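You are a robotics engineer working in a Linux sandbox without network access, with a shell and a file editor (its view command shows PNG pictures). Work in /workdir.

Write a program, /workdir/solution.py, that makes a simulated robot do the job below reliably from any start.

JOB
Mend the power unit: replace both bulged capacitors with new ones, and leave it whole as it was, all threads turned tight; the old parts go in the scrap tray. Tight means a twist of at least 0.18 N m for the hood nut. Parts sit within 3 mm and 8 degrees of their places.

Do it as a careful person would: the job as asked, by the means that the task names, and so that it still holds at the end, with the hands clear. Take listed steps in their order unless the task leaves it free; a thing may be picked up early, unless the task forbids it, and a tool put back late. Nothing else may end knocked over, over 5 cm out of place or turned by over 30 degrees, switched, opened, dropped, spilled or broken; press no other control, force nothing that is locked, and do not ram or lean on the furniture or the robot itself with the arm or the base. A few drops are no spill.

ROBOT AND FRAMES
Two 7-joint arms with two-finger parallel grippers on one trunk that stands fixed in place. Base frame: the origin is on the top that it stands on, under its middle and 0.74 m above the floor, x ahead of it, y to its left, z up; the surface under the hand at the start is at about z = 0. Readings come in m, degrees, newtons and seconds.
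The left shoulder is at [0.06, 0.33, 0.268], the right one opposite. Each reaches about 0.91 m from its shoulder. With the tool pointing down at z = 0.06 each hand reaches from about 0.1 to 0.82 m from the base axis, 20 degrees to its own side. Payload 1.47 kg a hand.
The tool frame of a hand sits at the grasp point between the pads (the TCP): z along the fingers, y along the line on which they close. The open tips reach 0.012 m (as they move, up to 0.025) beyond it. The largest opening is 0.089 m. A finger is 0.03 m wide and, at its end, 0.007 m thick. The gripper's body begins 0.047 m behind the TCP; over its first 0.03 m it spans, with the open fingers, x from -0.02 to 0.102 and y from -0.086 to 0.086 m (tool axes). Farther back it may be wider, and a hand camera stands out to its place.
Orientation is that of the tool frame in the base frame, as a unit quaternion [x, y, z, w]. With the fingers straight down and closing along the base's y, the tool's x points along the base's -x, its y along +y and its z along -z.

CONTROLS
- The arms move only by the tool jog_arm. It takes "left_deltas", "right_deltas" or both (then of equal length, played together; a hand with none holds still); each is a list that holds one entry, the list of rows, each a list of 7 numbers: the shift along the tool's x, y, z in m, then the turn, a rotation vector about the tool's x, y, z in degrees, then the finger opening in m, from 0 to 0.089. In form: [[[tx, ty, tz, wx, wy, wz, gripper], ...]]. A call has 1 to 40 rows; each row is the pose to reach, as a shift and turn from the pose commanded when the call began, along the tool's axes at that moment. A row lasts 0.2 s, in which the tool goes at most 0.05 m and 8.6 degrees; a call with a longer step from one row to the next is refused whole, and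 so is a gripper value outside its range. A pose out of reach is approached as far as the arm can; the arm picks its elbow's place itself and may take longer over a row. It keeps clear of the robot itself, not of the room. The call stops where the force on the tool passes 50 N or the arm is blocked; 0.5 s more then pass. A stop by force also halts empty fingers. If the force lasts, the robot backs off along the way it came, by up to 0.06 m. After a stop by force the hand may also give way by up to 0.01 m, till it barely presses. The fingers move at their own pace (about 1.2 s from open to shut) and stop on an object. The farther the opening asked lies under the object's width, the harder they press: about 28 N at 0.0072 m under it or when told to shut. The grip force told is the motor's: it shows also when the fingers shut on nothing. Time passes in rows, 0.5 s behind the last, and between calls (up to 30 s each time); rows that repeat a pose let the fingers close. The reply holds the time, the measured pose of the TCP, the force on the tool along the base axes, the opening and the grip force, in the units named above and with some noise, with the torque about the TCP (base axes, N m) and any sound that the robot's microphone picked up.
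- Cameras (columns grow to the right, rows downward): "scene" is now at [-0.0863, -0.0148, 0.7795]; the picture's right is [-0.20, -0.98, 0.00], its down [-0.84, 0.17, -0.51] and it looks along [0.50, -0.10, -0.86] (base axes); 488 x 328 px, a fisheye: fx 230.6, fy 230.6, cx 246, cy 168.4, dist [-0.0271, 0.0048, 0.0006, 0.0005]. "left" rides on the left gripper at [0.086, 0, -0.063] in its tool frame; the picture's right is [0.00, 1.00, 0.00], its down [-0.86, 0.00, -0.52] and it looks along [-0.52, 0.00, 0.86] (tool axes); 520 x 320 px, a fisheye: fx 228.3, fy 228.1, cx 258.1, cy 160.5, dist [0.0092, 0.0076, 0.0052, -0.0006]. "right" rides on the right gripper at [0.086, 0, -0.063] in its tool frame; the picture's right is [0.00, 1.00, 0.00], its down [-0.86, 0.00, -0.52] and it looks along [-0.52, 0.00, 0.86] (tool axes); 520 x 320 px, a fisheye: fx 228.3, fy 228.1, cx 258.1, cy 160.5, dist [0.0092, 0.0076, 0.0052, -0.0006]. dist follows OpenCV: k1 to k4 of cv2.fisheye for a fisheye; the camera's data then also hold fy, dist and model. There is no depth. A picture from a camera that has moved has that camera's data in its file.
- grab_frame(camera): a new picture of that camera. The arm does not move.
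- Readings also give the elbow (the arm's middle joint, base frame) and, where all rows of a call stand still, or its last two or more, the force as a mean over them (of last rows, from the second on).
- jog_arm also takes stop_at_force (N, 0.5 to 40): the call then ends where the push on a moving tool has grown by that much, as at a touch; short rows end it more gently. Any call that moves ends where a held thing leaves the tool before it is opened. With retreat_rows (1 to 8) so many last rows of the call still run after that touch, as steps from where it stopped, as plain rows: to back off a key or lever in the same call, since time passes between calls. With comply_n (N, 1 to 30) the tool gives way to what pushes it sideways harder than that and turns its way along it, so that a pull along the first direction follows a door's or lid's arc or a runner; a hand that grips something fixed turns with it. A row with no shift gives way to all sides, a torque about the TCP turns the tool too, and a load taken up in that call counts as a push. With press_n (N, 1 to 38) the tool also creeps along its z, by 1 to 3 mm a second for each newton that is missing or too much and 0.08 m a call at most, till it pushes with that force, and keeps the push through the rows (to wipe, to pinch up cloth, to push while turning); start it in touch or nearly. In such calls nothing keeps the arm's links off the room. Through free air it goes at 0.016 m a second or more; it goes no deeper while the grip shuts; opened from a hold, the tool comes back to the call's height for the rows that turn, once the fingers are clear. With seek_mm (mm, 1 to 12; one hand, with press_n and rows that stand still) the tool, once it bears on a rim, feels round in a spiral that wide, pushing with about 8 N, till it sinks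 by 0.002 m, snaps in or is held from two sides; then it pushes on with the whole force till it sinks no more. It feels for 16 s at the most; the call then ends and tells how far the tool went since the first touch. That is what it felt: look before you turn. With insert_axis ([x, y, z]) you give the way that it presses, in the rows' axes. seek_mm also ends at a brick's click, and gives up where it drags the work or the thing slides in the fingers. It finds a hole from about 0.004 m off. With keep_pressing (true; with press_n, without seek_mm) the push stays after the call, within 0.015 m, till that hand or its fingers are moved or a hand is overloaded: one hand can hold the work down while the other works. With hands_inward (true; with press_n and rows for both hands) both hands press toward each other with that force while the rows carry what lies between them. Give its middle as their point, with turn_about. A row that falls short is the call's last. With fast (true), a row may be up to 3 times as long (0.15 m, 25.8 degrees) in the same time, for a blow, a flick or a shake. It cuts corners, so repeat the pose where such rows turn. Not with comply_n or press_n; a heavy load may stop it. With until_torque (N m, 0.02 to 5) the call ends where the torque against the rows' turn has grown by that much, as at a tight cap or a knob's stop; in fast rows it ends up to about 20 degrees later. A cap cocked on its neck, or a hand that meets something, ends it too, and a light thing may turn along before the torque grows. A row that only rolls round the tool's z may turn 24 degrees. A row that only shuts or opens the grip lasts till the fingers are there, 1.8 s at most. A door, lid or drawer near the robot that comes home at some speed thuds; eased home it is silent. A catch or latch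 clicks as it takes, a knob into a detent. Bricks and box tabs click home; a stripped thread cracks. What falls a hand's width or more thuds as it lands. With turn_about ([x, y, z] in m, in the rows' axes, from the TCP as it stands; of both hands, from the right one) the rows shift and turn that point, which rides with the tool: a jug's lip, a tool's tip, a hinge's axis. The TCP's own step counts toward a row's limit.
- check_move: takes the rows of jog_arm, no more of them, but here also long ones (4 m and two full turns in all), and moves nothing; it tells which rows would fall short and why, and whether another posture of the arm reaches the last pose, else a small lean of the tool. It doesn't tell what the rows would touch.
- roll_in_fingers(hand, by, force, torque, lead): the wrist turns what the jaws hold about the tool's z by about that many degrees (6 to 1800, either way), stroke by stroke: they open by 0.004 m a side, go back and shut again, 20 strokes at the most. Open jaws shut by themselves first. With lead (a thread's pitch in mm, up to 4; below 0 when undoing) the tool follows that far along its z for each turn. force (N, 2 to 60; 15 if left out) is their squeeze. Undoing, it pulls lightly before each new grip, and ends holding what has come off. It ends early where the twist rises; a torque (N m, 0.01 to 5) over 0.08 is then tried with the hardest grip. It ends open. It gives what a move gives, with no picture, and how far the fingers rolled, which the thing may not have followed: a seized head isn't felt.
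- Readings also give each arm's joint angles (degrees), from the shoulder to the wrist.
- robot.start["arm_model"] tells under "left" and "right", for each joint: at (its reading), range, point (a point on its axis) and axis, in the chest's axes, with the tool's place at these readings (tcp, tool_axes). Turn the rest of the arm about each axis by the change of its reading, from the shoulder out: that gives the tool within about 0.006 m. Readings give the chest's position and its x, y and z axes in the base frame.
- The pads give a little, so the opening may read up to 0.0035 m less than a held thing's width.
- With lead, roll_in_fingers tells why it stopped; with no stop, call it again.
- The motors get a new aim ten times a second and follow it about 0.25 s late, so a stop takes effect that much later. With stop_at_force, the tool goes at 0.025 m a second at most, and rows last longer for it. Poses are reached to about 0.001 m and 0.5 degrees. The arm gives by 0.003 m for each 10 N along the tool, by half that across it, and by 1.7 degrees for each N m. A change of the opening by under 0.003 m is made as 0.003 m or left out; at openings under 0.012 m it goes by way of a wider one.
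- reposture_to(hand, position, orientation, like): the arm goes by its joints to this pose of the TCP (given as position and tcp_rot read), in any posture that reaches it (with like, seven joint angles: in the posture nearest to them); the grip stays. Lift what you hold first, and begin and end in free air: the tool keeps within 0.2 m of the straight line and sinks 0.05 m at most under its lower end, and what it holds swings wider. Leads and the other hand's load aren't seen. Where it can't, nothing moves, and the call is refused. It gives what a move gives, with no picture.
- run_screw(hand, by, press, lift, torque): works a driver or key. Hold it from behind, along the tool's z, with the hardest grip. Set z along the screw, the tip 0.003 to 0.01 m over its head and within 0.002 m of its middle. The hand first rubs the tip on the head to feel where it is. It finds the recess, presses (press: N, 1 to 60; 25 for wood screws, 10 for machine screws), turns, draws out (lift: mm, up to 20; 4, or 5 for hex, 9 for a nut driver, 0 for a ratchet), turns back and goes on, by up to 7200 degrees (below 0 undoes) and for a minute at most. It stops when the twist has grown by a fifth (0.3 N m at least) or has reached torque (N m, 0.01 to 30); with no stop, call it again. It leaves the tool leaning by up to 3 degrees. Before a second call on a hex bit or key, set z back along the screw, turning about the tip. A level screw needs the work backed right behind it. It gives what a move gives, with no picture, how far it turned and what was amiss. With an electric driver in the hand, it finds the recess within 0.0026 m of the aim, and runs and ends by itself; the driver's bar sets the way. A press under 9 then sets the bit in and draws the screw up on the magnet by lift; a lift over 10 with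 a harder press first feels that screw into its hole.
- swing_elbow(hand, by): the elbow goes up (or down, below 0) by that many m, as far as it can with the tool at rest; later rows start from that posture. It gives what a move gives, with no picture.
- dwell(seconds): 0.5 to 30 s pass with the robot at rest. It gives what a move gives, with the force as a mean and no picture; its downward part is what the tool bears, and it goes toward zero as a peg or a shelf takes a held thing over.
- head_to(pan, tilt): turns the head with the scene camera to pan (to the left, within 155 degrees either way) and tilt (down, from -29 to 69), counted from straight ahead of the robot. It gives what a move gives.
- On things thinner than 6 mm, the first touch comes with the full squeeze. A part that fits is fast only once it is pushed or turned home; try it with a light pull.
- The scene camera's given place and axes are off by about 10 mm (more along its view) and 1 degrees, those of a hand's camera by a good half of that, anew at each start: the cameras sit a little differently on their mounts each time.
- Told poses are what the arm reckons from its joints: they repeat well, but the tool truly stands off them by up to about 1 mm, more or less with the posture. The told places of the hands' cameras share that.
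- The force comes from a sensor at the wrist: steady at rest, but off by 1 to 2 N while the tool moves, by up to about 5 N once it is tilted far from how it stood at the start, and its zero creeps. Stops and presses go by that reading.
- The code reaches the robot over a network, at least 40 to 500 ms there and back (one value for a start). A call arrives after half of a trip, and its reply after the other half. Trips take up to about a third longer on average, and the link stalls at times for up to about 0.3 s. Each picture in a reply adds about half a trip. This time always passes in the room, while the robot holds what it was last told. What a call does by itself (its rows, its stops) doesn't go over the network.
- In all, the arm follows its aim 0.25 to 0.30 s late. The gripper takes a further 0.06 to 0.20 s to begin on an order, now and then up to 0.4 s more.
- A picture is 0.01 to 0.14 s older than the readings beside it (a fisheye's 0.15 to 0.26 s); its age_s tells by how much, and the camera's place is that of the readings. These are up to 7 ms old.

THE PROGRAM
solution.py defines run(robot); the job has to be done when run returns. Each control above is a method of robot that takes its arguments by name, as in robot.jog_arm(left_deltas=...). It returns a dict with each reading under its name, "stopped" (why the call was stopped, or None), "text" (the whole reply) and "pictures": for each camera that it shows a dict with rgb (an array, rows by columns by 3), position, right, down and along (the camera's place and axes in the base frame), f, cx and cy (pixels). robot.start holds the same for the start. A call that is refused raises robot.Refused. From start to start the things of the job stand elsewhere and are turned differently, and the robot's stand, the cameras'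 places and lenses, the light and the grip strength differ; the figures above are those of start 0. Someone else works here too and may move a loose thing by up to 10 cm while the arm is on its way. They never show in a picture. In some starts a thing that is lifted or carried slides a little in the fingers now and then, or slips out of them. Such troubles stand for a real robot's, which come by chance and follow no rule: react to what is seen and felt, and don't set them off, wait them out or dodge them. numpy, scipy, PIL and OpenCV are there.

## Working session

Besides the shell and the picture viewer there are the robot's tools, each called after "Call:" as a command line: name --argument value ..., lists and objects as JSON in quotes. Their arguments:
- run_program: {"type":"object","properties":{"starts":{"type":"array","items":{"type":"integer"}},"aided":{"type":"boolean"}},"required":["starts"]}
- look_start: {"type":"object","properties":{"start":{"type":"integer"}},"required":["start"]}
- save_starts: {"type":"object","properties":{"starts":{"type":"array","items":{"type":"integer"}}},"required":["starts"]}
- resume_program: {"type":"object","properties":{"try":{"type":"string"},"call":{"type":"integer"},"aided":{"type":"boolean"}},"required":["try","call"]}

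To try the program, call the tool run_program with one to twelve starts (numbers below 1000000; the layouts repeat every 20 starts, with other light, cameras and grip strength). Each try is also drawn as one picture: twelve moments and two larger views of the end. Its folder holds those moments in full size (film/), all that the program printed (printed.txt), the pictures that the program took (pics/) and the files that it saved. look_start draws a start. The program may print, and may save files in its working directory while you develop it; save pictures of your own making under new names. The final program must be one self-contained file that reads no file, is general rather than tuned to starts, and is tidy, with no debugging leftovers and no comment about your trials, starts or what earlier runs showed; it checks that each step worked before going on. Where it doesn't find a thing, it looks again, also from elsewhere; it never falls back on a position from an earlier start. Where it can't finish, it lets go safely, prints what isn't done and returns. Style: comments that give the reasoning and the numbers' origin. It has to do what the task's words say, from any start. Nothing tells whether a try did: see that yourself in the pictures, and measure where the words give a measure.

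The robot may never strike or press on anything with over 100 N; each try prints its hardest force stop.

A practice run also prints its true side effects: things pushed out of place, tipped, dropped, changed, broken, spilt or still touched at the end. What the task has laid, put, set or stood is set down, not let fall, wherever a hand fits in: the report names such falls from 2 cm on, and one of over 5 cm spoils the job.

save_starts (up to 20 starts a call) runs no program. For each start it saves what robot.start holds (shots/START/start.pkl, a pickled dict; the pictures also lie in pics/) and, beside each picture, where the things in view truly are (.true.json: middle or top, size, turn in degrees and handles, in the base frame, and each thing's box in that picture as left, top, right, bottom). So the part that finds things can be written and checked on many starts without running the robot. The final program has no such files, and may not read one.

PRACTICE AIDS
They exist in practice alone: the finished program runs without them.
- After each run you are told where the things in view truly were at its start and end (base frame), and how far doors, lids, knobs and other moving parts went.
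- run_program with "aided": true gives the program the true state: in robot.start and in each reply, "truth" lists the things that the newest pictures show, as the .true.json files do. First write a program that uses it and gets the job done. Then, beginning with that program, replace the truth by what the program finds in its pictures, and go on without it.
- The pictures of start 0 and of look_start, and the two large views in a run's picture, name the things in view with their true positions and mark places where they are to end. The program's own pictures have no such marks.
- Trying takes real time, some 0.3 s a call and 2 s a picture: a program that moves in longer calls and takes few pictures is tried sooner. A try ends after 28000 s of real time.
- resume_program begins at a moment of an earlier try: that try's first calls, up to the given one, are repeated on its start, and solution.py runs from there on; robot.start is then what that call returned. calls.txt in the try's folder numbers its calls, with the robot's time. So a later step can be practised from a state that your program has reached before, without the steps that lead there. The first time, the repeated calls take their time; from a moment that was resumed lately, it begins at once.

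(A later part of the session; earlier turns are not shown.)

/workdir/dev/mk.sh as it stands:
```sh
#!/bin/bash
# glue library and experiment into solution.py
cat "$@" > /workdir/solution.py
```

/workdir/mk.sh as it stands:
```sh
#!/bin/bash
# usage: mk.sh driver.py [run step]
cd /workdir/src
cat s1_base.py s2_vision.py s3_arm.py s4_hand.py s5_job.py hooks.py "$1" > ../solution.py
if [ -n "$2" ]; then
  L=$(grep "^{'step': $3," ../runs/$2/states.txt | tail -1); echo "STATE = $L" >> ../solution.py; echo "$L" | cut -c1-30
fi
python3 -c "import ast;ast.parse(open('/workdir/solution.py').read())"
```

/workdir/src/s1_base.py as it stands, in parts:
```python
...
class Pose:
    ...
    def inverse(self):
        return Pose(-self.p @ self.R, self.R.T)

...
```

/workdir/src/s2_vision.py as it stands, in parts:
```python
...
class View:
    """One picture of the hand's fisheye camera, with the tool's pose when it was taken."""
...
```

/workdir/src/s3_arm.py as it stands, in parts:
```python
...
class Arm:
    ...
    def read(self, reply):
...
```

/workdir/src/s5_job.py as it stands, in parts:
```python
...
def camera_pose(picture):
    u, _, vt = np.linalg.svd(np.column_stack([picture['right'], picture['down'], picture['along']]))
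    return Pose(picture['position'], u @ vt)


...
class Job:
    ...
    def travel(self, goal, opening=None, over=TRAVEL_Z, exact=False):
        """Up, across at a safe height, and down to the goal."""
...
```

```bash
cd /workdir; cat src/s4_hand.py src/hooks.py src/d_*.py
```

```text
# ---------------------------------------------------------------------------- room for the hand

# Something in the way, as an upright block: its level pose (with the height of its top) and size.
Block = namedtuple('Block', 'top half_x half_y')


def gripper_points(opening):
    """Points on the fingers, their links and the gripper's body, in the tool frame."""
    points = []
    for up in (0, 0.005, 0.010, 0.015, 0.025, 0.035, 0.045, 0.06):     # above the fingertips
        thick = np.interp(up, [0, 0.015, 0.035, 0.045, 0.06], [0.007, 0.010, 0.011, 0.017, 0.035])
        points += [[x, side * (opening / 2 + y), REACH_OF_TIPS - up] for side in (-1, 1)
                   for x in np.linspace(-0.015, 0.015, 7) for y in np.linspace(0, thick, 4)]
    wide = 0.0415 + opening / 2                                         # 0.086 when fully open
    points += [[x, y, -0.047] for x in np.linspace(-0.02, 0.102, 14) for y in np.linspace(-wide, wide, 14)]
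    # Further back: the camera on one side, the motor's round housing on the other.
    points += [[x, y, z] for x in (0.11, -0.04) for y in np.linspace(-0.04, 0.04, 9) for z in (-0.077, -0.11, -0.15)]
    return np.array(points)


def clearance(points, blocks):
    """The least distance of the points from the blocks; below zero if one is inside."""
    least = np.inf
    for block in blocks:
        local = block.top.local(points)
        beside = np.maximum(np.abs(local[:, 0]) - block.half_x, np.abs(local[:, 1]) - block.half_y)
        least = min(least, np.maximum(beside, local[:, 2]).min())
    return least


def cap_block(cap):
    """A capacitor with its pins, standing or lying."""
    flat = np.hypot(*cap.R[:2, 2])
    middle = cap([0, 0, -PIN_H / 2])
    top = cap.p[2] + abs(cap.R[2, 2]) * CAP_H / 2 + flat * CAP_R
    return Block(level(middle, top, heading(cap.R[:, 2])), max(CAP_R, flat * (CAP_H + PIN_H) / 2), CAP_R)


def tray_blocks(tray):
    return [Block(tray @ Pose([side * 0.046, 0, 0]), 0.002, 0.065) for side in (-1, 1)] + \
           [Block(tray @ Pose([0, side * 0.063, 0]), 0.048, 0.002) for side in (-1, 1)]


def unit_blocks(unit, sockets):
    """The open unit: base, heat sink with transformer, studs and the capacitors in it."""
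    return [Block(unit @ Pose([0, 0, BOARD_Z]), 0.069, 0.122), Block(unit @ Pose([0.044, 0, 0.06]), 0.015, 0.08)] + \
           [Block(unit @ Pose([0, y, STUD_Z]), 0.008, 0.008) for y in STUDS] + \
           [Block(unit @ Pose([0, y, BOARD_Z + CAP_H]), CAP_R, CAP_R) for y in sockets]


def stance_for(held, point, yaw):
    """The stance at that yaw which sets a held part upright with its origin at point."""
    up = held.R[:, 2]
    lean = np.degrees(np.arctan2(up[0], -up[2]))
    stance = Stance(np.zeros(3), yaw, lean if abs(lean) > 0.5 else 0.0)
    return stance._replace(p=point - tool_pose(stance)(held.p))


def yaw_in_hand(held):
    """By how much the upright part's yaw exceeds the tool's."""
    return (tool_pose(stance_for(held, np.zeros(3), 0.0)) @ held).yaw


def side_grasps(cap, yaw, lean, shifts):
    """(stance, opening) pairs that take a lying capacitor across its body, the roomiest first.

    The lowest corner of the fingertips stays 1.5 mm above what the capacitor lies on."""
    tool = tool_pose(Stance(np.zeros(3), yaw, lean)).R
    floor = cap.p[2] - CAP_R * np.hypot(*cap.R[:2, 2]) - abs(cap.R[2, 2]) * CAP_H / 2
    lowest = floor + 0.0015 - REACH_OF_TIPS * tool[2, 2] + 0.015 * abs(tool[2, 0])
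    for opening, aside in ((0.037, 0), (0.034, 0.0025), (0.034, -0.0025), (0.029, 0)):
        for shift in shifts:
            middle = cap([0, 0, shift]) + aside * tool[:, 1]
            depth = max((middle[2] - lowest) / tool[2, 2], 0.013)
            yield Stance(middle - depth * tool[:, 2], yaw, lean), opening


def roomiest(grasps, blocks):
    """The first grasp with 3 mm of room, else the one with the most: (room, stance, opening)."""
    rated = [(min(clearance(tool_pose(stance)(gripper_points(opening)), blocks), 0.003), stance, opening)
             for stance, opening in grasps]
    return max(rated, key=lambda grasp: grasp[0], default=(-np.inf, None, None))


# ---------------------------------------------------------------------------- DEV HOOKS
import sys, pickle, base64, zlib, traceback, time
np.set_printoptions(suppress=True, linewidth=250, precision=2)
def _f(x):
    if isinstance(x, (float, np.floating)): return f'{x:.4g}' if abs(x) < 0.1 else f'{x:.2f}'
    if isinstance(x, dict): return '{' + ', '.join(f'{k}: {_f(v)}' for k, v in x.items()) + '}'
    if isinstance(x, (list, tuple)): return '(' + ', '.join(_f(v) for v in x) + ')'
    return str(x)
class Spy:
    def __init__(s, robot, n0=0):
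        s._r, s.start, s.Refused, s.n, s.t, s.truth, s.seen = robot, robot.start, robot.Refused, n0, 0, None, {}
    def __getattr__(s, name):
        def call(**kw):
            r = getattr(s._r, name)(**kw); s.n += 1
            s.t = r.get('time_s', s.t)
            if r.get('truth'): s.truth = r['truth']
            side = 'right' if 'right_deltas' in kw else 'left'
            opt = {k: v for k, v in kw.items() if not k.endswith('deltas')}
            extra = [l for l in r['text'].split('\n') if not l.startswith(('left_', 'right_', 'time_s', 'chest', 'head pan', 'stopped', 'taken', 'truth'))]
            if name == 'check_move': print(f'  [{s.n}] check', r['text'][:150].replace('\n', ' '))
            elif name == 'grab_frame': print(f'  [{s.n}] t={s.t} pic')
            else:
                R = Rotation.from_quat(r[side + '_tcp_rot']).as_matrix()
                rows = len(kw[side + '_deltas'][0]) if side + '_deltas' in kw else ''
                print(f"  [{s.n}] t={s.t} {side[0]}{rows} {opt or ''} p={np.round(np.array(r[side+'_position'])*1000,1)} yaw={heading(R[:,1])-90:.1f} lean={np.degrees(np.arctan2(R[2,0],-R[2,2])):.1f} F={r[side+'_contact_force']} Tz={r[side+'_wrist_torque'][2]} w={r[side+'_gripper_width']} q={np.round(r[side+'_joint angles']).astype(int)} {'STOP ' + str(r['stopped'])[:90] if r['stopped'] else ''}", *[e[:160] for e in extra])
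            sys.stdout.flush()
            return r
        return call
Job.note = lambda self, *w: print('*', *[_f(x) for x in w])
_look, _views = Job.look, []
def _spied_look(self):
    v = _look(self)
    _views.append(dict(n=self.robot.n, tool=(v.tool.p, v.tool.R), mount=(self.mount.p, self.mount.R), truth=self.robot.truth,
                       unit=self.unit and (self.unit.p, self.unit.R), w=self.arm.width))
    pickle.dump(_views, open('views.pkl', 'wb'))
    return v
Job.look = _spied_look
def _pack(x):
    if isinstance(x, Pose): return ('@P', x.p.tolist(), x.R.tolist())
    if isinstance(x, Stance): return ('@S', x.p.tolist(), float(x.yaw), float(x.lean))
    if isinstance(x, np.ndarray): return ('@A', x.tolist())
    if isinstance(x, np.generic): return x.item()
    if isinstance(x, dict): return {k: _pack(v) for k, v in x.items()}
    if isinstance(x, list): return [_pack(v) for v in x]
    return x
def _unpack(x):
    if isinstance(x, tuple) and x and x[0] == '@P': return Pose(x[1], np.array(x[2]))
    if isinstance(x, tuple) and x and x[0] == '@S': return Stance(np.array(x[1]), x[2], x[3])
    if isinstance(x, tuple) and x and x[0] == '@A': return np.array(x[1])
    if isinstance(x, dict): return {k: _unpack(v) for k, v in x.items()}
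    if isinstance(x, list): return [_unpack(v) for v in x]
    return x
def checkpoint(job, k):
    st = dict(step=k, n=job.robot.n, job=_pack({a: b for a, b in job.__dict__.items() if a not in ('robot', 'arm')}),
              arm=_pack({a: getattr(job.arm, a) for a in ('aim', 'opening', 'holding')}))
    open('states.txt', 'a').write(repr(st) + '\n')
def restore(robot, st):
    job = Job.__new__(Job); job.robot = robot; job.arm = Arm(robot, 'left')
    job.__dict__.update(_unpack(st['job'])); job.arm.__dict__.update(_unpack(st['arm']))
    return job
STATE = None
def dev_run(robot, body):
    out = sys.stdout; sys.stdout = open('log.txt', 'w'); msg = 'END ok'
    spy = Spy(robot, STATE['n'] if STATE else 0)
    try:
        body(restore(spy, STATE) if STATE else Job(spy))
    except Exception as e:
        traceback.print_exc(file=sys.stdout); msg = f'END {type(e).__name__} {e}'[:200]
    print(msg, spy.t); sys.stdout.close(); sys.stdout = out
    print(msg, spy.t, [l.strip()[:70] for l in open('log.txt') if l[0] not in ' *=ET'][:6])
def do_steps(job, first=0, last=99):
    for k, (name, step, args) in enumerate(job.steps()):
        if k < (STATE['step'] if STATE else first) or k > last: continue
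        print('==', k, name, job.robot.t); checkpoint(job, k)
        job.attempt(step, *args)
    checkpoint(job, last + 1)
def run(robot): dev_run(robot, do_steps)
def run(robot): dev_run(robot, lambda job: do_steps(job, 0, 8))
def body(job):
    do_steps(job, 0, 1)
    _ub = unit_blocks
    job.blocks = lambda b=job.blocks: b() + [Block(job.unit @ Pose([0, 0, 0.09]), 0.063, 0.114)]
    held = job.get_spare()
    job.recheck(HELD_CAP, held, job.look())
    job.arm.go(raised(job.arm.aim, 0.03))
    job.recheck(HELD_CAP, held, job.look())
def run(robot): dev_run(robot, body)
```

```bash
cd /workdir; cat src/s5_job.py | head -420
```

```text
# ---------------------------------------------------------------------------- the job

# A part that comes off and goes back.  height: of its top when it lies on something; seat: of
# its top on the unit; above: grasp point over its top; width and opening: of the grip;
# angles: yaws to try when looking for it; park: its place beside the unit (x, y, yaw, half sizes).
Part = namedtuple('Part', 'name shape height seat above width opening angles')
HOOD_PART = Part('hood', HOOD, HOOD_H, HOOD_Z, 0.028, 0.016, 0.040, range(0, 180, 3))
BAR_PART = Part('clamp bar', BAR, BAR_H, BAR_Z, 0.0187, 0.016, 0.032, range(0, 180, 2))
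NUT_PART = Part('nut', NUT, NUT_H, HOOD_Z + NUT_H, 0.0145, 2 * NUT_R, 0.040, [0])
TRAY_PART = Part('tray', TRAY, TRAY_Z - MAT_Z, None, None, None, None, range(0, 180, 5))
HOLDER_PART = Part('holder', HOLDER, HOLDER_Z - MAT_Z, None, None, None, None, range(0, 180, 5))

TRAVEL_Z = 0.135                 # keeps the fingertips 13 mm over the handle, the highest thing
CAP_ABOVE = 0.022                # grasp point over a standing capacitor's middle
LYING_TURNS = [lying(towards, roll) for towards in range(0, 180, 10) for roll in (0, 25, -25, 55, -55, 90, -90, 180)]
STANDING_TURNS = [turn('z', yaw) for yaw in range(0, 360, 15)]
# Where to try next if a part does not go in where it was aimed: rings round the aim, in m.
NUDGES = [np.array([r * np.cos(a), r * np.sin(a), 0]) for r, count in ((0, 2), (0.0012, 6), (0.0024, 8))
          for a in np.arange(count) * 2 * np.pi / count]


def camera_pose(picture):
    u, _, vt = np.linalg.svd(np.column_stack([picture['right'], picture['down'], picture['along']]))
    return Pose(picture['position'], u @ vt)


def best_of(matches):
    return max(matches, key=lambda match: match.evidence)


class Job:
    def __init__(self, robot):
        self.robot, self.arm = robot, Arm(robot, 'left')
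        self.told_mount = self.arm.pose.inverse() @ camera_pose(robot.start['pictures']['left'])
        self.mount = self.told_mount
        self.unit = None         # level pose at table height; y runs along the row of sockets
        self.hood_on = True
        self.hood_seat = Pose([0, 0, HOOD_Z])                           # in the unit's frame
        self.filled = set(SOCKETS)
        self.tray = self.holder = None
        self.parked = {}         # last known pose of each part that is off, by its stud or name

    # ------------------------------------------------------------------------ looking

    def look(self):
        reply = self.robot.grab_frame(camera='left')
        self.arm.read(reply)
        picture = reply['pictures']['left']
        # The camera's axes are told with more digits than the tool's.
        return View(picture, Pose(self.arm.pose.p, camera_pose(picture).R @ self.told_mount.R.T), self.mount)

    def travel(self, goal, opening=None, over=TRAVEL_Z, exact=False):
        """Up, across at a safe height, and down to the goal."""
        here, route = self.arm.aim, []
        if here.p[2] < over - 0.002:
            route.append(here._replace(p=at_height(here.p, over)))
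        across = [at_height(end.p, max(over, end.p[2])) for end in (here, goal)]
        if self.unit is not None and apart(*across) > 0.12:
            # The leaflet stands 0.14 m behind the unit's middle: stay in front of it.
            for end, stance in zip(across, (here, goal)):
                if self.unit.local(end)[0] > 0.07:
                    route.append(stance._replace(p=self.unit([0.05, *self.unit.local(end)[1:]])))
        route.append(goal._replace(p=across[1]))
        if goal.p[2] < over:
            route.append(goal)
        self.arm.go(*route, opening=opening, exact=exact)

    def look_at(self, point, yaw=None, z=TRAVEL_Z):
        """A picture with the point nearly under the camera, clear of the fingers and their shade."""
        yaw = self.side_yaw(point) if yaw is None else yaw
        ahead = turn('z', yaw) @ [0.086 - 0.22 * (z + 0.063 - point[2]), 0, 0]
        self.travel(Stance(self.within_reach(at_height(point, z) + ahead), yaw))
        return self.look()

    def side_yaw(self, point):
        """Camera towards the robot's right, as for all work in the unit, or as near that as it goes."""
        middle = self.arm.middle_yaw(point)
        return np.clip(90 + (self.unit.yaw if self.unit else 0), middle - 120, middle + 120)

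    def within_reach(self, point):
        """The nearest place where the left hand can point straight down, short of the leaflet."""
        if self.unit is not None and self.unit.local(point)[0] > 0.08 and abs(self.unit.local(point)[1]) < 0.33:
            point = self.unit([0.08, *self.unit.local(point)[1:]])
        out = (point - self.arm.shoulder) * [1, 1, 0]
        return point + out * (np.clip(np.linalg.norm(out), 0.23, 0.68) / np.linalg.norm(out) - 1)

    def places_round(self, near):
        """Where to look for a thing, with the hand's height: first close at near, then wider."""
        yield near, TRAVEL_Z
        grid = [self.unit([x, y, near[2]]) for x in (-0.02, -0.16) for y in np.arange(-0.45, 0.46, 0.15)]
        for place in [near + self.unit.R @ [0, y, 0] for y in (-0.1, 0.1)] + sorted(grid, key=lambda p: apart(p, near)):
            if apart(self.within_reach(place), place) < 0.1:
                yield place, 0.17

    def floors(self, point):
        """Heights that a thing near the point can rest on."""
        local = self.unit.local(point)
        on_unit = abs(local[0]) < 0.069 + 0.1 and abs(local[1]) < 0.122 + 0.1
        return [MAT_Z, 0.0] + [HOOD_Z if self.hood_on else BOARD_Z] * int(on_unit)

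    def locate(self, part, near, wanted=lambda pose: True):
        """Finds a part at or round near; returns its pose and the close view that gave it."""
        turns = [turn('z', yaw) for yaw in part.angles]
        for place, z in self.places_round(near):
            view = self.look_at(place, z=z)
            heights = {round(height, 3) for height in [near[2]] + [floor + part.height for floor in self.floors(place)]}
            guesses = [fit([view], part.shape, match.pose, rise=0.002) for height in heights
                       for match in scan(view, part.shape, at_height(place, height), 0.15, turns)[:3]]
            guesses = [match for match in guesses if match.quality > 0.5 and wanted(match.pose)]
            for match in sorted(guesses, key=lambda match: apart(match.pose.p, near) - match.quality)[:2]:
                close = view
                if z != TRAVEL_Z or apart(match.pose.p, place) > 0.025:
                    close = self.look_at(match.pose.p)
                    match = best_of(fit([close], part.shape, search(close, part.shape, match.pose.p + [0, 0, rise], 0.015, turns)[0].pose,
                                        rise=0.002) for rise in (0, -MAT_Z, MAT_Z))
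                if match.quality > 0.7 and wanted(match.pose):
                    return match.pose, close
        raise Trouble(f'the {part.name} is not to be found')

    # ------------------------------------------------------------------------ the unit

    def find_unit(self):
        """Finds the hood, and from it both the unit and the true seat of the camera."""
        turns = [turn('z', yaw) for yaw in range(-90, 90, 3)]
        view = View(self.robot.start['pictures']['left'], self.arm.pose, self.mount)
        for y in (0.1, 0.3, -0.1, None):
            # Uncalibrated, the camera's height is off by enough to matter to the vents' spacing.
            match = best_of(fit([view], HOOD, scan(view, HOOD, np.array([0.37, view.eye.p[1] / 2 + 0.05, HOOD_Z + rise]), 0.2, turns)[0].pose,
                                rise=0.02, tilt=3) for rise in (-0.012, -0.006, 0, 0.006, 0.012))
            if match.quality > 0.7:
                break
            if y is None:
                raise Trouble('the unit is not to be found')
            self.travel(Stance(np.array([0.36, y, 0.26]), self.arm.easy_yaw([0.36, y, 0], 60)))
            view = self.look()
        hood = level(match.pose.p, HOOD_Z, wrap(match.pose.yaw, 180))
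        views = []
        for x, y, yaw in ((0.04, 0, 90), (-0.04, 0, 90), (-0.03, -0.05, 180), (-0.03, 0.05, 180), (0, 0, 255)):
            self.travel(Stance(hood([x, y, 0.095]), hood.yaw + yaw))
            views.append(self.look())
        self.mount, hood, misfit = calibrate(views, self.mount, hood)
        if misfit > 0.7:
            self.mount = self.told_mount
            raise Trouble('the views of the hood do not agree')
        self.unit = level(hood.p, 0, hood.yaw)

    def unit_face(self):
        """What shows of the unit just now, and where that is in the unit's frame."""
        return (HOOD, self.hood_seat) if self.hood_on else (BOARD, Pose([0, 0, BOARD_Z]))

    def sight_unit(self):
        """Measures the unit anew from over both halves, wherever within 0.12 m it now stands."""
        shape, seat = self.unit_face()
        for _ in range(3):
            view = self.look_at(self.unit([0, -0.09, BOARD_Z]), 90 + self.unit.yaw, 0.17)
            face = self.unit @ seat
            turns = [face.R @ turn('z', yaw) for yaw in range(-45, 46, 3)]
            match = best_of(fit([view], shape, guess.pose) for guess in search(view, shape, face.p, 0.12, turns))
            if match.quality < 0.4:
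                continue
            moved = apart(match.pose.p, face.p)
            self.unit = match.pose @ seat.inverse()
            if moved < 0.02:
                match = fit([view, self.look_at(self.unit([0, 0, BOARD_Z]), 90 + self.unit.yaw, 0.17)], shape, match.pose)
                if match.quality > 0.5:
                    self.unit = match.pose @ seat.inverse()
                    return view
        raise Trouble('the unit is not where it was')

    def check_unit(self, view):
        """Makes sure from a close view that the unit has not been moved."""
        shape, seat = self.unit_face()
        face = self.unit @ seat
        match = fit([view], shape, face, spin=2)
        self.note('unit', match.quality, (match.pose.p - face.p) * 1000, match.pose.yaw - face.yaw)
        if match.quality < 0.25 or apart(match.pose.p, face.p) > 0.002:
            raise Moved('the unit has moved')

    def blocks(self):
        blocks = unit_blocks(self.unit, self.filled) + (tray_blocks(self.tray) if self.tray else [])
        return blocks + ([Block(self.holder, 0.018, 0.053)] if self.holder else [])

    def note(self, *words):
        pass

    def attempt(self, step, *arguments, tries=4):
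        """Runs a step, which must be able to start from whatever an earlier try left behind."""
        for left in reversed(range(tries)):
            try:
                return step(*arguments)
            except Trouble as trouble:
                print(f'{step.__name__.replace("_", " ")}: {trouble}')
                self.let_go()
                if not left:
                    raise
                if self.unit is not None:
                    self.sight_unit()

    # ------------------------------------------------------------------------ taking and laying down

    def grip(self, stance, width):
        """Down from above with open fingers, and shut; the width tells whether the part is there."""
        arm = self.arm
        if arm.feel(stance, 7):
            raise Trouble('the fingers met something on the way down')
        arm.fingers(0)
        if not -0.004 < arm.width - width < 0.003:
            raise Trouble(f'the fingers closed on {arm.width:.3f} m instead of {width:.3f} m')
        arm.holding = width

    def in_hand(self, pose):
        """A part's pose in the tool's frame; the closing fingers have centred it."""
        held = self.arm.pose.inverse() @ pose
        held.p[1] = 0
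        return held

    def recheck(self, shape, held, view):
        """Where the held part is now, going by a picture of it."""
        guess = view.tool @ held
        guess = search(view, shape, guess.p, 0.008, [guess.R @ turn('z', yaw) for yaw in (0, -2, 2, -4, 4)])[0].pose
        match = fit([view], shape, guess)
        loose = fit([view], shape, guess, rise=0.004, tilt=4)
        now = view.tool.inverse() @ match.pose
        self.note('held', match.quality, loose.quality, now.p * 1000, yaw_in_hand(now), 'was', held.p * 1000, yaw_in_hand(held), 'loose',
                  (view.tool.inverse() @ loose.pose).p * 1000, (view.tool.inverse() @ loose.pose).R[:2, 2] * 57.3)
        if match.quality < 0.4:
            raise Trouble('the part does not sit in the fingers as it should')
        return now

    def pick(self, part, pose, view):
        """Takes hold of a located part by its middle; returns its pose in the hand."""
        if part is NUT_PART:
            yaw = self.side_yaw(pose.p)
        else:
            yaw = self.arm.easy_yaw(pose.p, pose.yaw + 90, 180)
        self.travel(Stance(pose.p + [0, 0, part.above + 0.04], yaw), part.opening)
        close = self.look()
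        # Someone may have moved it since the last picture.
        if fit([close], part.shape, pose).quality < 0.4:
            raise Trouble(f'the {part.name} is no longer where it was seen')
        match = fit([view, close], part.shape, pose, rise=0.008)
        self.note('pick', part.name, match.quality, match.pose.p * 1000, match.pose.yaw)
        pose = match.pose
        if part is not NUT_PART:
            yaw += wrap(pose.yaw + 90 - yaw, 180)
        stance = Stance(pose.p + [0, 0, part.above], yaw)
        self.arm.go(raised(stance, 0.025), exact=True)
        self.grip(stance, part.width)
        return self.in_hand(pose)

    def lower(self, stance, depth=0.004):
        """Lowers the held part from 12 mm over the stance till it rests; returns how much too high."""
        touched = self.arm.feel(raised(stance, -depth), 3.5, stride=0.002)
        return self.arm.pose.p[2] - stance.p[2] if touched else None

    def release(self, opening, rise=0.05):
        self.arm.fingers(opening)
        self.arm.go(raised(self.arm.aim, rise))

    def let_go(self):
        """After trouble: sets down what is still held, straight below, and lifts the hand clear."""
        arm = self.arm
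        try:
            if arm.holding:
                arm.feel(arm.aim._replace(p=at_height(arm.aim.p, REACH_OF_TIPS)), 4)
        except Dropped:
            pass
        if arm.opening == 0:
            arm.fingers(min(arm.width + 0.010, 0.089))
        if arm.aim.p[2] < TRAVEL_Z:
            arm.go(arm.aim._replace(p=at_height(arm.aim.p, TRAVEL_Z)))
        if arm.aim.lean:
            arm.go(arm.aim._replace(lean=0.0))

    def free_spot(self, wish, half_x, half_y):
        """The bare place nearest to wish (a level pose on the mat) with room for a rectangle."""
        steps = sorted(((x, y) for x in np.arange(-0.09, 0.061, 0.015) for y in np.arange(-0.09, 0.091, 0.015)),
                       key=lambda step: np.hypot(*step))
        for yaw in (90, 180):
            view = self.look_at(wish.p, self.unit.yaw + yaw, 0.22)
            for x, y in steps:
                spot = Pose(wish.p + self.unit.R @ [x, y, 0], wish.R)
                if apart(self.within_reach(spot.p), spot.p) < 0.001 and plain(view, spot, half_x, half_y) \
                        and clearance(spot(rectangle(half_x, half_y, 0)), self.blocks()) > 0:
                    return spot
        raise Trouble('there is no room to lay a part down')

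    def lay_down(self, key, part, held, spot):
        """Lifts the held part off the unit and sets it down on the spot."""
        arm = self.arm
        over = max(TRAVEL_Z, STUD_Z + 0.014 + part.height + part.above)
        if arm.feel(raised(arm.aim, STUD_Z + 0.004 + part.height + part.above - arm.aim.p[2]), 12):
            raise Trouble(f'the {part.name} does not come off')
        yaw = arm.aim.yaw if part is NUT_PART else arm.easy_yaw(spot.p, spot.yaw - yaw_in_hand(held))
        if part is NUT_PART:
            yaw = self.side_yaw(spot.p)
        stance = stance_for(held, spot.p + [0, 0, part.height], yaw)
        self.travel(raised(stance, 0.012), over=over)
        high = self.lower(stance, MAT_Z + 0.004)
        self.note('laid', part.name, high)
        self.parked[key] = arm.pose @ held
        self.release(part.opening)

    def off_unit(self, pose):
        local = self.unit.local(pose.p)
        return abs(local[0]) > 0.075 or abs(local[1]) > 0.128

    def take_off(self, part, place, half_x, half_y):
        """Moves the hood or the bar from the unit to a bare place, turned across the unit's row."""
        spot = self.free_spot(self.unit @ level(place, MAT_Z, 90), half_x, half_y)
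        pose, view = self.locate(part, self.unit([0, 0, part.seat]))
        pose = level(pose.p, pose.p[2], self.unit.yaw + wrap(pose.yaw - self.unit.yaw, 180))
        if self.off_unit(pose):
            self.parked[part.name] = pose
        else:
            held = self.pick(part, pose, view)
            self.hood_on = False
            self.lay_down(part.name, part, held, spot)

    def mate(self, shape, held, seat, yaw, entry, home):
        """Brings a held part down on pins or studs, trying round the aim if it does not enter.

        seat: where its origin ends, in the unit's frame; entry: how far above that it first
        meets them; home(stance) makes the last of the way and tells whether it got there."""
        arm = self.arm
        for nudge in NUDGES:
            def stance():
                turned = yaw if shape is NUT else arm.aim.yaw + wrap((self.unit @ seat).yaw - yaw_in_hand(held) - arm.aim.yaw,
                                                                     360 if shape is HELD_CAP else 180)
                return stance_for(held, self.unit(seat.p + nudge), turned)
            arm.go(raised(stance(), entry + 0.004))
            view = self.look()
            held = self.recheck(shape, held, view)
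            if shape is not HOOD:
                self.check_unit(view)
            arm.go(raised(stance(), entry + 0.002), exact=True)
            if home(stance()):
                return held
            arm.go(raised(arm.aim, 0.006))
        raise Trouble('the part does not go in')

    def drop_over_studs(self, stance):
        """The way home for a part with holes: it must get all the way down before it touches."""
        arm = self.arm
        if not arm.feel(raised(stance, 0.008), 4, stride=0.003):
            self.lower(stance)
        self.note('studs', (arm.pose.p - stance.p) * 1000, arm.force)
        return arm.pose.p[2] - stance.p[2] < 0.002

    def put_back(self, part):
        """Sets the bar or the hood on the studs, the same way round as it was."""
        self.sight_unit()
        pose, view = self.locate(part, self.parked[part.name].p)
        pose = level(pose.p, pose.p[2], self.parked[part.name].yaw + wrap(pose.yaw - self.parked[part.name].yaw, 180))
        self.parked[part.name] = pose
        held = self.pick(part, pose, view)
        seat = Pose([0, 0, part.seat])
        yaw = self.arm.easy_yaw(self.unit.p, self.unit.yaw - yaw_in_hand(held))
        clear = STUD_Z + part.height - part.seat
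        over = STUD_Z + 0.014 + part.height + part.above
        self.travel(raised(stance_for(held, self.unit(seat.p), yaw), clear + 0.014), over=max(over, TRAVEL_Z))
        self.mate(part.shape, held, seat, yaw, clear, self.drop_over_studs)
        self.release(part.opening, 0.04)
        self.hood_on = part is HOOD_PART
        pose, view = self.locate(part, self.unit(seat.p))
        self.note('back', part.name, self.unit.local(pose.p) * 1000, wrap(pose.yaw - self.unit.yaw, 180))
        if np.linalg.norm(self.unit.local(pose.p) - seat.p) > 0.003:
            self.hood_on = False
            raise Trouble(f'the {part.name} is not in its place')
        if part is HOOD_PART:
            self.hood_seat = self.unit.inverse() @ level(pose.p, HOOD_Z, self.unit.yaw + wrap(pose.yaw - self.unit.yaw, 180))

    # ------------------------------------------------------------------------ nuts

    def stroke_ends(self, point):
        middle = self.arm.middle_yaw(point)
        return middle - WRIST_RANGE, middle + WRIST_RANGE

    def undo_nut(self, stud, place):
        arm = self.arm
        spot = self.free_spot(self.unit @ level(place, MAT_Z, 0), 0.022, 0.022)
        top = self.unit([0, stud, NUT_PART.seat])
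        low, high = self.stroke_ends(top)
        grasp = top + [0, 0, NUT_PART.above]
        self.travel(Stance(at_height(grasp, TRAVEL_Z), self.side_yaw(top)), NUT_PART.opening)
        self.check_unit(self.look())
        arm.go(Stance(grasp + [0, 0, 0.02], arm.aim.yaw), exact=True)
        if arm.feel(Stance(grasp, arm.aim.yaw), 7):
            raise Trouble('the fingers met something on the way down')
        low, high = self.stroke_ends(top)
        rise, base = (high - low) / 360 * PITCH, arm.aim.p
        for stroke in range(14):
            # The thread is 6 mm long; after that the nut turns without rising.
            start = Stance(base + [0, 0, min(stroke * rise, 0.0055)], low)
            end = Stance(start.p + [0, 0, rise], high)
            arm.holding = None
            stopped = arm.play([(arm.aim, 0.034)] + arm.line(arm.aim, start, 0.034) + [(start, 0)] + arm.line(start, end, 0))
            if stopped or abs(arm.width - 2 * NUT_R) > 0.004:
                raise Trouble('the nut is not in the fingers')
            arm.holding = 2 * NUT_R
            if (stroke + 1) * rise > 0.0058 and not arm.feel(raised(end, 0.006), 5, stride=0.0015):
                break
        else:
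            raise Trouble('the nut does not come free')
        self.lay_down(stud, NUT_PART, Pose([0, 0, NUT_PART.above], np.diag([-1.0, 1.0, -1.0])), spot)

    def drop_on_thread(self, stance):
        arm = self.arm
        self.arm.feel(raised(stance, -0.002), 3.5, stride=0.002)
        self.note('nut', (arm.pose.p - stance.p) * 1000, arm.force)
        return arm.pose.p[2] - stance.p[2] < 0.004

    def refit_nut(self, stud):
        arm = self.arm
        self.sight_unit()
        pose, view = self.locate(NUT_PART, self.parked[stud].p,
                                 lambda pose: all(apart(pose.p, self.unit([0, y, 0])) > 0.004 for y in STUDS))
        self.parked[stud] = pose
        held = self.pick(NUT_PART, pose, view)
        # A loose nut sinks 9 mm down the stud and rests on the start of the thread.
```

```bash
cd /workdir; cat src/s5_job.py | tail -n +421
```

```text
        seat = Pose([0, stud, NUT_PART.seat + 0.006])
        yaw = self.side_yaw(self.unit(seat.p))
        self.travel(raised(stance_for(held, self.unit(seat.p), yaw), 0.02))
        self.mate(NUT, held, seat, yaw, 0.009, self.drop_on_thread)

    def tighten(self, stud):
        arm = self.arm
        top = self.unit([0, stud, NUT_PART.seat])
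        low, high = self.stroke_ends(top)
        rise = (high - low) / 360 * PITCH
        for stroke in range(12):
            start = Stance(top + [0, 0, NUT_PART.above + max(0.006 - stroke * rise, 0.001)], high)
            end = Stance(start.p - [0, 0, rise + 0.0005], low)
            arm.holding = None
            arm.play([(arm.aim, 0.034)] + arm.line(arm.aim, start, 0.034) + [(start, 0)])
            stopped = arm.play(arm.line(start, end, 0), until_torque=0.1)
            self.note('stroke', stroke, arm.aim.yaw - high, arm.force, arm.torque)
            if stopped:
                break
        for _ in range(3):
            if arm.aim.yaw - 40 < low:
                start = arm.aim._replace(yaw=high)
                arm.play([(arm.aim, 0.034)] + arm.line(arm.aim, start, 0.034) + [(start, 0)])
            if abs(arm.torque[2]) > 0.28:
                break
            arm.play(arm.line(arm.aim, arm.aim._replace(yaw=arm.aim.yaw - 40), 0, twist=2), until_torque=0.3 - abs(arm.torque[2]))
            self.note('tight', arm.aim.yaw - high, arm.force, arm.torque)
        self.release(NUT_PART.opening)

    # ------------------------------------------------------------------------ old capacitors

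    def socket(self, y):
        """A seated capacitor's pose in the unit's frame; every stripe faces the same end."""
        return level([0, y], BOARD_Z + CAP_H / 2, -90)

    def find_bulged(self):
        self.sight_unit()
        views = [self.look_at(self.unit([0, y, 0.066]), self.unit.yaw + 180, 0.15) for y in (-0.044, 0.044)]
        stains = {y: stained(views, self.unit @ self.socket(y)) for y in SOCKETS}
        self.note('stains', stains)
        ranked = sorted(SOCKETS, key=lambda y: -sum(stains[y]))
        if sum(stains[ranked[1]]) < 2 * sum(stains[ranked[2]]) + 0.05:
            raise Trouble('it is not clear which capacitors are bulged')
        return ranked[:2]

    def find_tray(self):
        near = self.tray.p if self.tray else self.unit([0, -0.26, TRAY_Z])
        self.tray, view = self.locate(TRAY_PART, near)
        return view

    def scrap(self, held):
        """Sets the held capacitor down on a bare part of the tray's floor."""
        arm = self.arm
        self.travel(Stance(at_height(self.tray.p, 0.16), self.side_yaw(self.tray.p)), over=0.16)
        view = self.find_tray()
        for x, y in ((0, 0.025), (0, -0.025), (0.015, 0.03), (-0.015, -0.03), (-0.015, 0.03), (0.015, -0.03), (0, 0)):
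            spot = level(self.tray([x, y, 0]), self.tray.p[2] - TRAY_Z + TRAY_FLOOR_Z, self.tray.yaw)
            if plain(view, spot, 0.014, 0.014):
                break
        stance = stance_for(held, spot.p + [0, 0, PIN_H + CAP_H / 2], self.side_yaw(spot.p))
        self.travel(raised(stance, 0.02))
        self.note('scrap', self.lower(stance))
        self.release(0.036)

    def remove_cap(self, y):
        arm = self.arm
        cap = self.unit @ self.socket(y)
        stance = Stance(cap.p + [0, 0, CAP_ABOVE], cap.yaw + 180)
        self.travel(raised(stance, 0.04), 0.035)
        view = self.look()
        self.check_unit(view)
        match = fit([view], CAP, cap)
        self.note('old', match.quality, (match.pose.p - cap.p) * 1000, match.pose.yaw - cap.yaw)
        arm.go(raised(stance, 0.03), exact=True)
        self.grip(stance, 2 * CAP_R)
        self.note('gripped', (arm.pose.p - stance.p) * 1000, arm.force)
        held = self.in_hand(cap)
        if arm.feel(raised(stance, 0.02), 25, stride=0.003):
            raise Trouble('the capacitor does not come out')
        self.filled.discard(y)
        self.look()
        self.scrap(held)

    # ------------------------------------------------------------------------ new capacitors

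    def cap_in(self, views, point, reach):
        """The capacitor that best explains the views near the point, with its top the right way."""
        states = [(floor + CAP_R, LYING_TURNS) for floor in self.floors(point) if floor]
        states.append((HOLDER_Z + CAP_H / 2, STANDING_TURNS))
        match = best_of(fit(views, CAP, search(view, CAP, at_height(point, z), reach, turns)[0].pose, rise=0.006, tilt=8)
                        for z, turns in states for view in views)
        cap = match.pose
        if abs(cap.R[2, 2]) < 0.7:
            # One end may lie up on something.
            across = np.cross(cap.R[:, 2], [0, 0, 1])
            tipped = [Rotation.from_rotvec(across * angle, degrees=True).as_matrix() @ cap.R for angle in (-14, 14)]
            match = best_of([match] + [fit(views, CAP, search(view, CAP, at_height(cap.p, MAT_Z + CAP_R + 0.005), 0.008, [R])[0].pose,
                                           rise=0.006, tilt=8) for R in tipped for view in views])
            cap = match.pose
            ends = [pins_show(views, cap, end) for end in (-1, 1)]
            self.note('pins', ends)
            if ends[1] > ends[0]:
                match = fit(views, CAP, cap @ Pose(R=turn('x', 180)), rise=0.003, tilt=3)
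        return match

    def cap_guesses(self, view, place):
        """What might be loose capacitors in a view, the likeliest first."""
        rough = [lying(towards, roll) for towards in range(0, 180, 15) for roll in (0, 60, -60, 180)]
        guesses = [fit([view], CAP, match.pose, rise=0.003, tilt=5)
                   for z, turns in ((MAT_Z + CAP_R, rough), (HOLDER_Z + CAP_H / 2, STANDING_TURNS[::3]))
                   for match in [match for match in scan(view, CAP, at_height(place, z), 0.15, turns)
                                 if self.could_be_spare(view, match.pose)][:6]]
        found = []
        for match in sorted(guesses, key=lambda match: -match.evidence):
            if match.quality > 0.55 and all(apart(match.pose.p, other.pose.p) > 0.022 for other in found):
                found.append(match)
        return found

    def could_be_spare(self, view, cap):
        """Leaves out the unit's own parts, the tray's contents and the gripper's dark fingers."""
        sight = view.tool.local(cap.p) - self.mount.p
        in_tray = self.tray is not None and np.all(np.abs(self.tray.local(cap.p)[:2]) < [0.046, 0.063])
        return self.off_unit(cap) and not in_tray and -sight[0] < 0.72 * sight[2] and self.unit.local(cap.p)[0] < 0.13

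    def examine(self, point):
        """Two close views at right angles give a capacitor's whole pose."""
        yaw = self.side_yaw(point)
        views = [self.look_at(point, yaw + more, 0.125) for more in (90, 0)]
        match = self.cap_in(views, point, 0.02)
        self.note('cap', match.quality, match.pose.p * 1000, match.pose.R[:, 2], match.pose.yaw, stained(views, match.pose))
        return match, views

    def find_spare(self, near):
        """A spare that stands in the holder if there is one, else the clearest round near."""
        self.holder, view = self.locate(HOLDER_PART, self.holder.p if self.holder else self.unit([-0.08, -0.225, HOLDER_Z]))
        tried = []
        for place, z in self.places_round(near):
            if tried or apart(place, self.holder.p) > 0.02:
                view = self.look_at(place, z=z)
            tried.append(None)
            guesses = self.cap_guesses(view, place)
            self.note('guesses', [(round(g.quality, 2), round(g.evidence), np.round(g.pose.p * 1000)) for g in guesses])
            for guess in sorted(guesses, key=lambda guess: guess.pose.R[2, 2] < 0.7)[:3]:
                if any(point is not None and apart(point, guess.pose.p) < 0.01 for point in tried):
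                    continue
                tried.append(guess.pose.p)
                match, views = self.examine(guess.pose.p)
                if match.quality > 0.6 and sum(stained(views, match.pose)) < 0.15:
                    others = [other.pose for other in self.cap_guesses(views[1], match.pose.p)
                              if apart(other.pose.p, match.pose.p) > 0.02 and other.quality > 0.7]
                    return match.pose, views, [cap_block(other) for other in others]
        raise Trouble('no spare capacitor is to be found')

    def hole_under(self, cap):
        return any(apart(cap.p, self.holder([0, y, 0])) < 0.004 for y in HOLES) and cap.R[2, 2] > np.cos(np.radians(4))

    def take_standing(self, cap, views):
        """Grips a standing capacitor from above, with the camera on its stripe if the wrist can."""
        arm = self.arm
        for _ in range(3):
            middle = arm.middle_yaw(cap.p)
            yaw = middle + np.clip(wrap(cap.yaw + 180 - middle), -WRIST_RANGE, WRIST_RANGE)
            self.travel(Stance(cap.p + [0, 0, CAP_ABOVE + 0.04], yaw), 0.037)
            views = views + [self.look()]
            guess = search(views[-1], CAP, cap.p, 0.005, [cap.R @ R for R in STANDING_TURNS])[0]
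            match = best_of(fit(views, CAP, start, rise=0.003, tilt=2) for start in (cap, guess.pose))
            if fit(views[-1:], CAP, match.pose).quality < 0.5:
                raise Trouble('the capacitor is no longer where it was seen')
            turned, cap = wrap(match.pose.yaw - cap.yaw), match.pose
            if abs(turned) < 20:
                break
        if self.hole_under(cap):
            cap = fit(views, CAP, level(cap.p, HOLDER_Z + CAP_H / 2, cap.yaw)).pose
        stance = Stance(cap([0, 0, CAP_ABOVE]), middle + np.clip(wrap(cap.yaw + 180 - middle), -WRIST_RANGE, WRIST_RANGE))
        arm.go(raised(stance, 0.03), exact=True)
        self.grip(stance, 2 * CAP_R)
        return self.in_hand(cap)

    def take_lying(self, cap, stance, opening):
        arm = self.arm
        self.travel(raised(stance, 0.05), opening)
        view = self.look()
        match = fit([view], CAP, cap, tilt=1)
        self.note('pregrasp', match.quality, (match.pose.p - cap.p) * 1000)
        if match.quality < 0.45 or apart(match.pose.p, cap.p) > 0.003:
            raise Trouble('the capacitor is no longer where it was seen')
        arm.go(raised(stance, 0.03), exact=True)
        self.grip(stance, 2 * CAP_R)
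        held = self.in_hand(cap)
        arm.go(raised(stance, 0.05))
        view = self.look()
        match = fit([view], HELD_CAP, view.tool @ held, rise=0.003, tilt=5)
        now = view.tool.inverse() @ match.pose
        self.note('lifted', match.quality, now.p * 1000, now.R[:, 2], 'was', held.p * 1000, held.R[:, 2])
        return held

    def stand_in_holder(self, held, blocks):
        """Stands the held capacitor in a hole of the holder."""
        arm = self.arm
        self.travel(Stance(at_height(arm.aim.p, TRAVEL_Z), arm.aim.yaw))
        upright = stance_for(held, np.zeros(3), 0).lean < 30
        holes = sorted((self.holder([0, y, CAP_H / 2]) for y in HOLES), key=lambda hole: -apart(hole, self.unit.p))
        # Leaning far, the hand has to point away from the robot's body and ahead of the trunk.
        yaws = [self.unit.yaw - 90 - yaw_in_hand(held)] if upright else [150, 135, 120, 105]
        for hole in holes:
            for yaw in yaws:
                stance = stance_for(held, hole, arm.easy_yaw(hole, yaw) or self.side_yaw(hole))
                route = [Stance(at_height(stance.p, TRAVEL_Z), stance.yaw), raised(stance, 0.07), raised(stance, 0.014)]
                if clearance(tool_pose(stance)(gripper_points(0.036)), blocks) > 0.001 and arm.reaches(*route, stance):
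                    arm.go(*route, exact=True)
                    high = self.lower(stance)
                    self.note('stood', yaw, high, arm.force)
                    self.release(0.036, 0.07)
                    arm.go(route[0])
                    return arm.pose
        raise Trouble('no hole of the holder is within reach')

    def lay_aside(self, held, spot):
        """Lays the held capacitor down where it can be taken with a leaning hand."""
        arm = self.arm
        towards = heading((tool_pose(Stance(np.zeros(3), 0.0)) @ held).R[:, 2])
        yaw = next(yaw for yaw in (arm.easy_yaw(spot.p, self.unit.yaw + top - towards) for top in (-90, -135, -45)) if yaw is not None)
        stance = Stance(np.zeros(3), yaw)
        stance = stance._replace(p=spot.p + [0, 0, CAP_R] - tool_pose(stance)(held.p))
        self.travel(raised(stance, 0.014))
        self.note('aside', self.lower(stance, MAT_Z + 0.004))
        self.release(0.036)

    def drag_clear(self, cap, blocks):
        """Slides a hemmed-in capacitor to where the fingers fit, their tips riding on its back."""
        arm = self.arm
        yaw = arm.easy_yaw(cap.p, heading(cap.R[:, 2]), 180)
        outline = cap_block(cap)
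        body = at_height(outline.top.p, cap.p[2]) + chop(rectangle(outline.half_x, outline.half_y, 0), 0.004)[:, 0] @ outline.top.R.T
        moves = []
        for length in (0.015, 0.03, 0.045, 0.06):
            for angle in range(0, 360, 30):
                shift = outline.top.R @ turn('z', angle) @ [length, 0, 0]
                way = min(clearance(body + shift * share, blocks) for share in (0.2, 0.4, 0.6, 0.8, 1))
                room = roomiest(side_grasps(Pose(cap.p + shift, cap.R), yaw, 0, [0]), blocks)[0]
                spare = clearance(body + shift, blocks)
                moves.append((min(way - clearance(body, blocks), 0) * 3 + room + min(spare, 0.018) / 5 - length / 100, shift))
        shift = max(moves, key=lambda move: move[0])[1]
        self.note('drag', shift * 1000)
        stance = Stance(cap.p + [0, 0, 0.011 + REACH_OF_TIPS], yaw)
        self.travel(raised(stance, 0.012), 0.012, exact=True)
        if arm.feel(raised(stance, -0.004), 3, stride=0.002):
            arm.play(arm.line(arm.aim, arm.aim._replace(p=arm.aim.p + shift), 0.012, 0.003), press_n=5)
            arm.aim = arm.aim._replace(p=arm.pose.p)
        arm.go(raised(arm.aim, 0.04))
        return cap.p + shift

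    def get_spare(self):
        """Ends with a new capacitor held from above, its stripe towards the camera."""
        arm, near = self.arm, None
        for _ in range(8):
            self.find_tray()
            cap, views, others = self.find_spare(self.unit([-0.08, -0.225, HOLDER_Z]) if near is None else near)
            blocks, near = self.blocks() + others, None
            if cap.R[2, 2] > 0.7:
                held = self.take_standing(cap, views)
                if self.hole_under(cap) and abs(wrap(yaw_in_hand(held) - 180)) < 10:
                    return held
                self.stand_in_holder(held, blocks)
                continue
            # Taken with the hand leaning 20 degrees towards its top, it stands with the hand at 70.
            towards, pitch = heading(cap.R[:, 2]), np.degrees(np.arcsin(cap.R[2, 2]))
            yaw = arm.easy_yaw(cap.p, towards + 180)
            if yaw is not None:
                room, stance, opening = roomiest(side_grasps(cap, yaw, pitch - 20, (0.006, 0.011, 0.003)), blocks)
                if room > 0.002 and arm.reaches(Stance(at_height(cap.p, TRAVEL_Z), yaw), raised(stance, 0.05), stance):
                    self.stand_in_holder(self.take_lying(cap, stance, opening), blocks)
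                    continue
            room, stance, opening = roomiest(side_grasps(cap, arm.easy_yaw(cap.p, towards, 180), 0.0, (0, 0.008, -0.008)), blocks)
            if room > 0.002:
                spot = self.free_spot(self.unit @ level([-0.135, -0.08], MAT_Z, 0), 0.035, 0.04)
                self.lay_aside(self.take_lying(cap, stance, opening), spot)
                near = spot.p + [0, 0, CAP_R]
            else:
                near = self.drag_clear(cap, blocks)
        raise Trouble('no spare capacitor could be stood up')

    def push_home(self, stance):
        arm = self.arm
        arm.feel(raised(stance, 0.004), 3, stride=0.0015)
        self.note('touch', (arm.pose.p - stance.p) * 1000, arm.force)
        arm.press(20, 1.6)
        self.note('pushed', (arm.pose.p - stance.p) * 1000, arm.force)
        return arm.pose.p[2] - stance.p[2] < 0.002

    def install_cap(self, y):
        self.sight_unit()
        held = self.get_spare()
        seat = self.socket(y)
        self.recheck(HELD_CAP, held, self.look())
        yaw = self.arm.easy_yaw(self.unit.p, (self.unit @ seat).yaw - yaw_in_hand(held))
        self.travel(raised(stance_for(held, self.unit(seat.p), yaw), 0.06), over=0.155)
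        self.mate(HELD_CAP, held, seat, yaw, PIN_H, self.push_home)
        self.release(0.035, 0.04)
        self.filled.add(y)
        view = self.look()
        match = fit([view], CAP, self.unit @ seat, rise=0.004)
        self.note('new', match.quality, (self.unit.local(match.pose.p) - seat.p) * 1000, match.pose.yaw - self.unit.yaw)

    # ------------------------------------------------------------------------ all of it

    def park_right_arm(self):
        """Out to its own side, turning with the shoulder so that the wrist stays as it is."""
        arm = Arm(self.robot, 'right')
        up = Stance(np.array([0.3, arm.aim.p[1], 0.36]), arm.aim.yaw)
        arm.go(arm.aim._replace(p=at_height(arm.aim.p, 0.36)), up, Stance(np.array([0.2, -0.6, 0.36]), arm.aim.yaw - 90))

    def steps(self):
        yield 'clear the right arm away', self.park_right_arm, ()
        yield 'find the unit', self.find_unit, ()
        for stud, x in zip(STUDS, (-0.055, 0.045)):
            yield 'undo the nuts', self.undo_nut, (stud, (x, 0.335))
        yield 'take the hood off', self.take_off, (HOOD_PART, (-0.005, 0.205), 0.066, 0.117)
        yield 'take the clamp bar off', self.take_off, (BAR_PART, (-0.005, 0.298), 0.016, 0.11)
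        yield 'tell the bulged capacitors', self.tell, ()
        for k in range(2):
            yield 'scrap the bulged capacitors', lambda k: self.remove_cap(self.bulged[k]), (k,)
        for k in range(2):
            yield 'fit the new capacitors', lambda k: self.install_cap(self.bulged[k]), (k,)
        yield 'put the clamp bar back', self.put_back, (BAR_PART,)
        yield 'put the hood back', self.put_back, (HOOD_PART,)
        for stud in STUDS:
            yield 'put the nuts on', self.refit_nut, (stud,)
            yield 'tighten the nuts', self.tighten, (stud,)

    def tell(self):
        self.bulged = self.find_bulged()
        self.find_tray()
```

```bash
cd /workdir; cat runs/011_start42/log.txt | cut -c1-300; ls runs/011_start42; cat dev/vis1.py; cat runs/011_start42/calls.txt | cut -c1-200
```

```text
== 0 clear the right arm away 0
  [1] t=3.9 r15  p=[ 200.6 -600.5  360.4] yaw=-89.8 lean=0.0 F=[-0.1, 0.0, 0.1] Tz=0.0 w=0.0888 q=[  19  -60  -42  122  -37  107 -108]  right joints allow a turn about the tool's z of: [360.0, -110.0]
== 1 find the unit 3.9
  [2] t=15.2 l12  p=[443.5 104.1 172.1] yaw=-269.6 lean=-0.0 F=[0.3, -0.1, 0.2] Tz=0.0 w=0.0888 q=[ 49  -1 -19 127   0  53 -59]  left joints allow a turn about the tool's z of: [110.0, -230.0]
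  [3] t=15.2 pic
Traceback (most recent call last):
  File "solution.py", line 1499, in dev_run
    body(restore(spy, STATE) if STATE else Job(spy))
    ~~~~^^^^^^^^^^^^^^^^^^^^^^^^^^^^^^^^^^^^^^^^^^^^
  File "solution.py", line 1511, in body
    do_steps(job, 0, 1)
    ~~~~~~~~^^^^^^^^^^^
  File "solution.py", line 1508, in do_steps
    job.attempt(step, *args)
    ~~~~~~~~~~~^^^^^^^^^^^^^
  File "solution.py", line 868, in attempt
    return step(*arguments)
  File "solution.py", line 818, in find_unit
    views.append(self.look())
                 ~~~~~~~~~^^
  File "solution.py", line 1465, in _spied_look
    v = _look(self)
  File "solution.py", line 725, in look
    self.arm.read(reply)
    ~~~~~~~~~~~~~^^^^^^^
  File "solution.py", line 490, in read
    self.pose = Pose(reading('position'), Rotation.from_quat(reading('tcp_rot')).as_matrix())
                     ~~~~~~~^^^^^^^^^^^^
  File "solution.py", line 488, in reading
    return np.array(reply[f'{self.side}_{name}'], float)
                    ~~~~~^^^^^^^^^^^^^^^^^^^^^^^
KeyError: 'left_position'
END KeyError 'left_position' 15.2
calls.txt
film
film.png
log.txt
pics
printed.txt
solution.py
states.txt
import pickle, glob, json, time, sys
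exec(open('/workdir/src/s1_base.py').read()); exec(open('/workdir/src/s2_vision.py').read())
def save(name, im): cv2.imwrite('/workdir/view/'+name+'.png', np.clip(im,0,255).astype(np.uint8)[...,::-1])
def shots(d): return [pickle.load(open(f,'rb')) for f in sorted(glob.glob(f'/workdir/runs/{d}/shot_*.pkl'))]
_a=np.arctan2(0.5175,0.8557)
M0=Pose([0.086,0,-0.063],np.array([[0,-np.cos(_a),-np.sin(_a)],[1,0,0],[0,-np.sin(_a),np.cos(_a)]]))
def campose(p):
    u,_,vt=np.linalg.svd(np.column_stack([p['right'],p['down'],p['along']])); return Pose(p['position'],u@vt)
def mkview(s,mount=M0):
    t=campose(s['pic'])@M0.inverse()
    if 'p' in s: t.p=np.array(s['p'])
    return View(s['pic'],t,mount)
def load(f):
    j=json.load(open(f.replace('.png','.json'))); j['rgb']=cv2.imread(f)[...,::-1].copy(); return dict(pic=j)
def draw(view,shape,pose,sc=4,half=50,im=None,size=None):
    c=view.pixels(pose.p); 
    if size: sc=size/(2*half)
    Mx=np.array([[-sc,0,sc*(half+c[0])],[0,-sc,sc*(half+c[1])]])
    n=int(2*half*sc)
    im=cv2.warpAffine(255*(view.rgb/255)**0.7,Mx,(n,n),flags=cv2.INTER_CUBIC)
    im=np.clip(im,0,255).astype(np.uint8)
    for a,b in view.pixels(pose(shape.edges(pose.local(view.eye.p))))@Mx[:,:2].T+Mx[:,2]:
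        m=(a+b)/2; cv2.circle(im,tuple(int(v*16) for v in m),16,(0,255,0),-1,cv2.LINE_AA,4)
    return im
def grid(ims,cols):
    h=max(i.shape[0] for i in ims); w=max(i.shape[1] for i in ims)
    ims=[np.pad(i,((0,h-i.shape[0]),(0,w-i.shape[1]),(0,0))) for i in ims]; ims+=[ims[0]*0]*(-len(ims)%cols)
    return np.vstack([np.hstack(ims[i:i+cols]) for i in range(0,len(ims),cols)])
def tr(s,name): return [t for t in s['truth'] if t['name']==name and 'centre' in t]
1 3.9 s jog_arm
2 15.2 s jog_arm
3 15.5 s grab_frame
```

```bash
cd /workdir; python3 - <<'E'
import re
s=open('src/s5_job.py').read()
old=s[s.index("        reply = self.robot.grab_frame(camera='left')"):s.index("    def travel(")]
new='''        picture = self.robot.grab_frame(camera='left')['pictures']['left']
        return View(picture, camera_pose(picture) @ self.told_mount.inverse(), self.mount)

'''
s=s.replace(old,new)
open('src/s5_job.py','w').write(s)
E
./mk.sh d_spare.py
```

```text
(no output)
```

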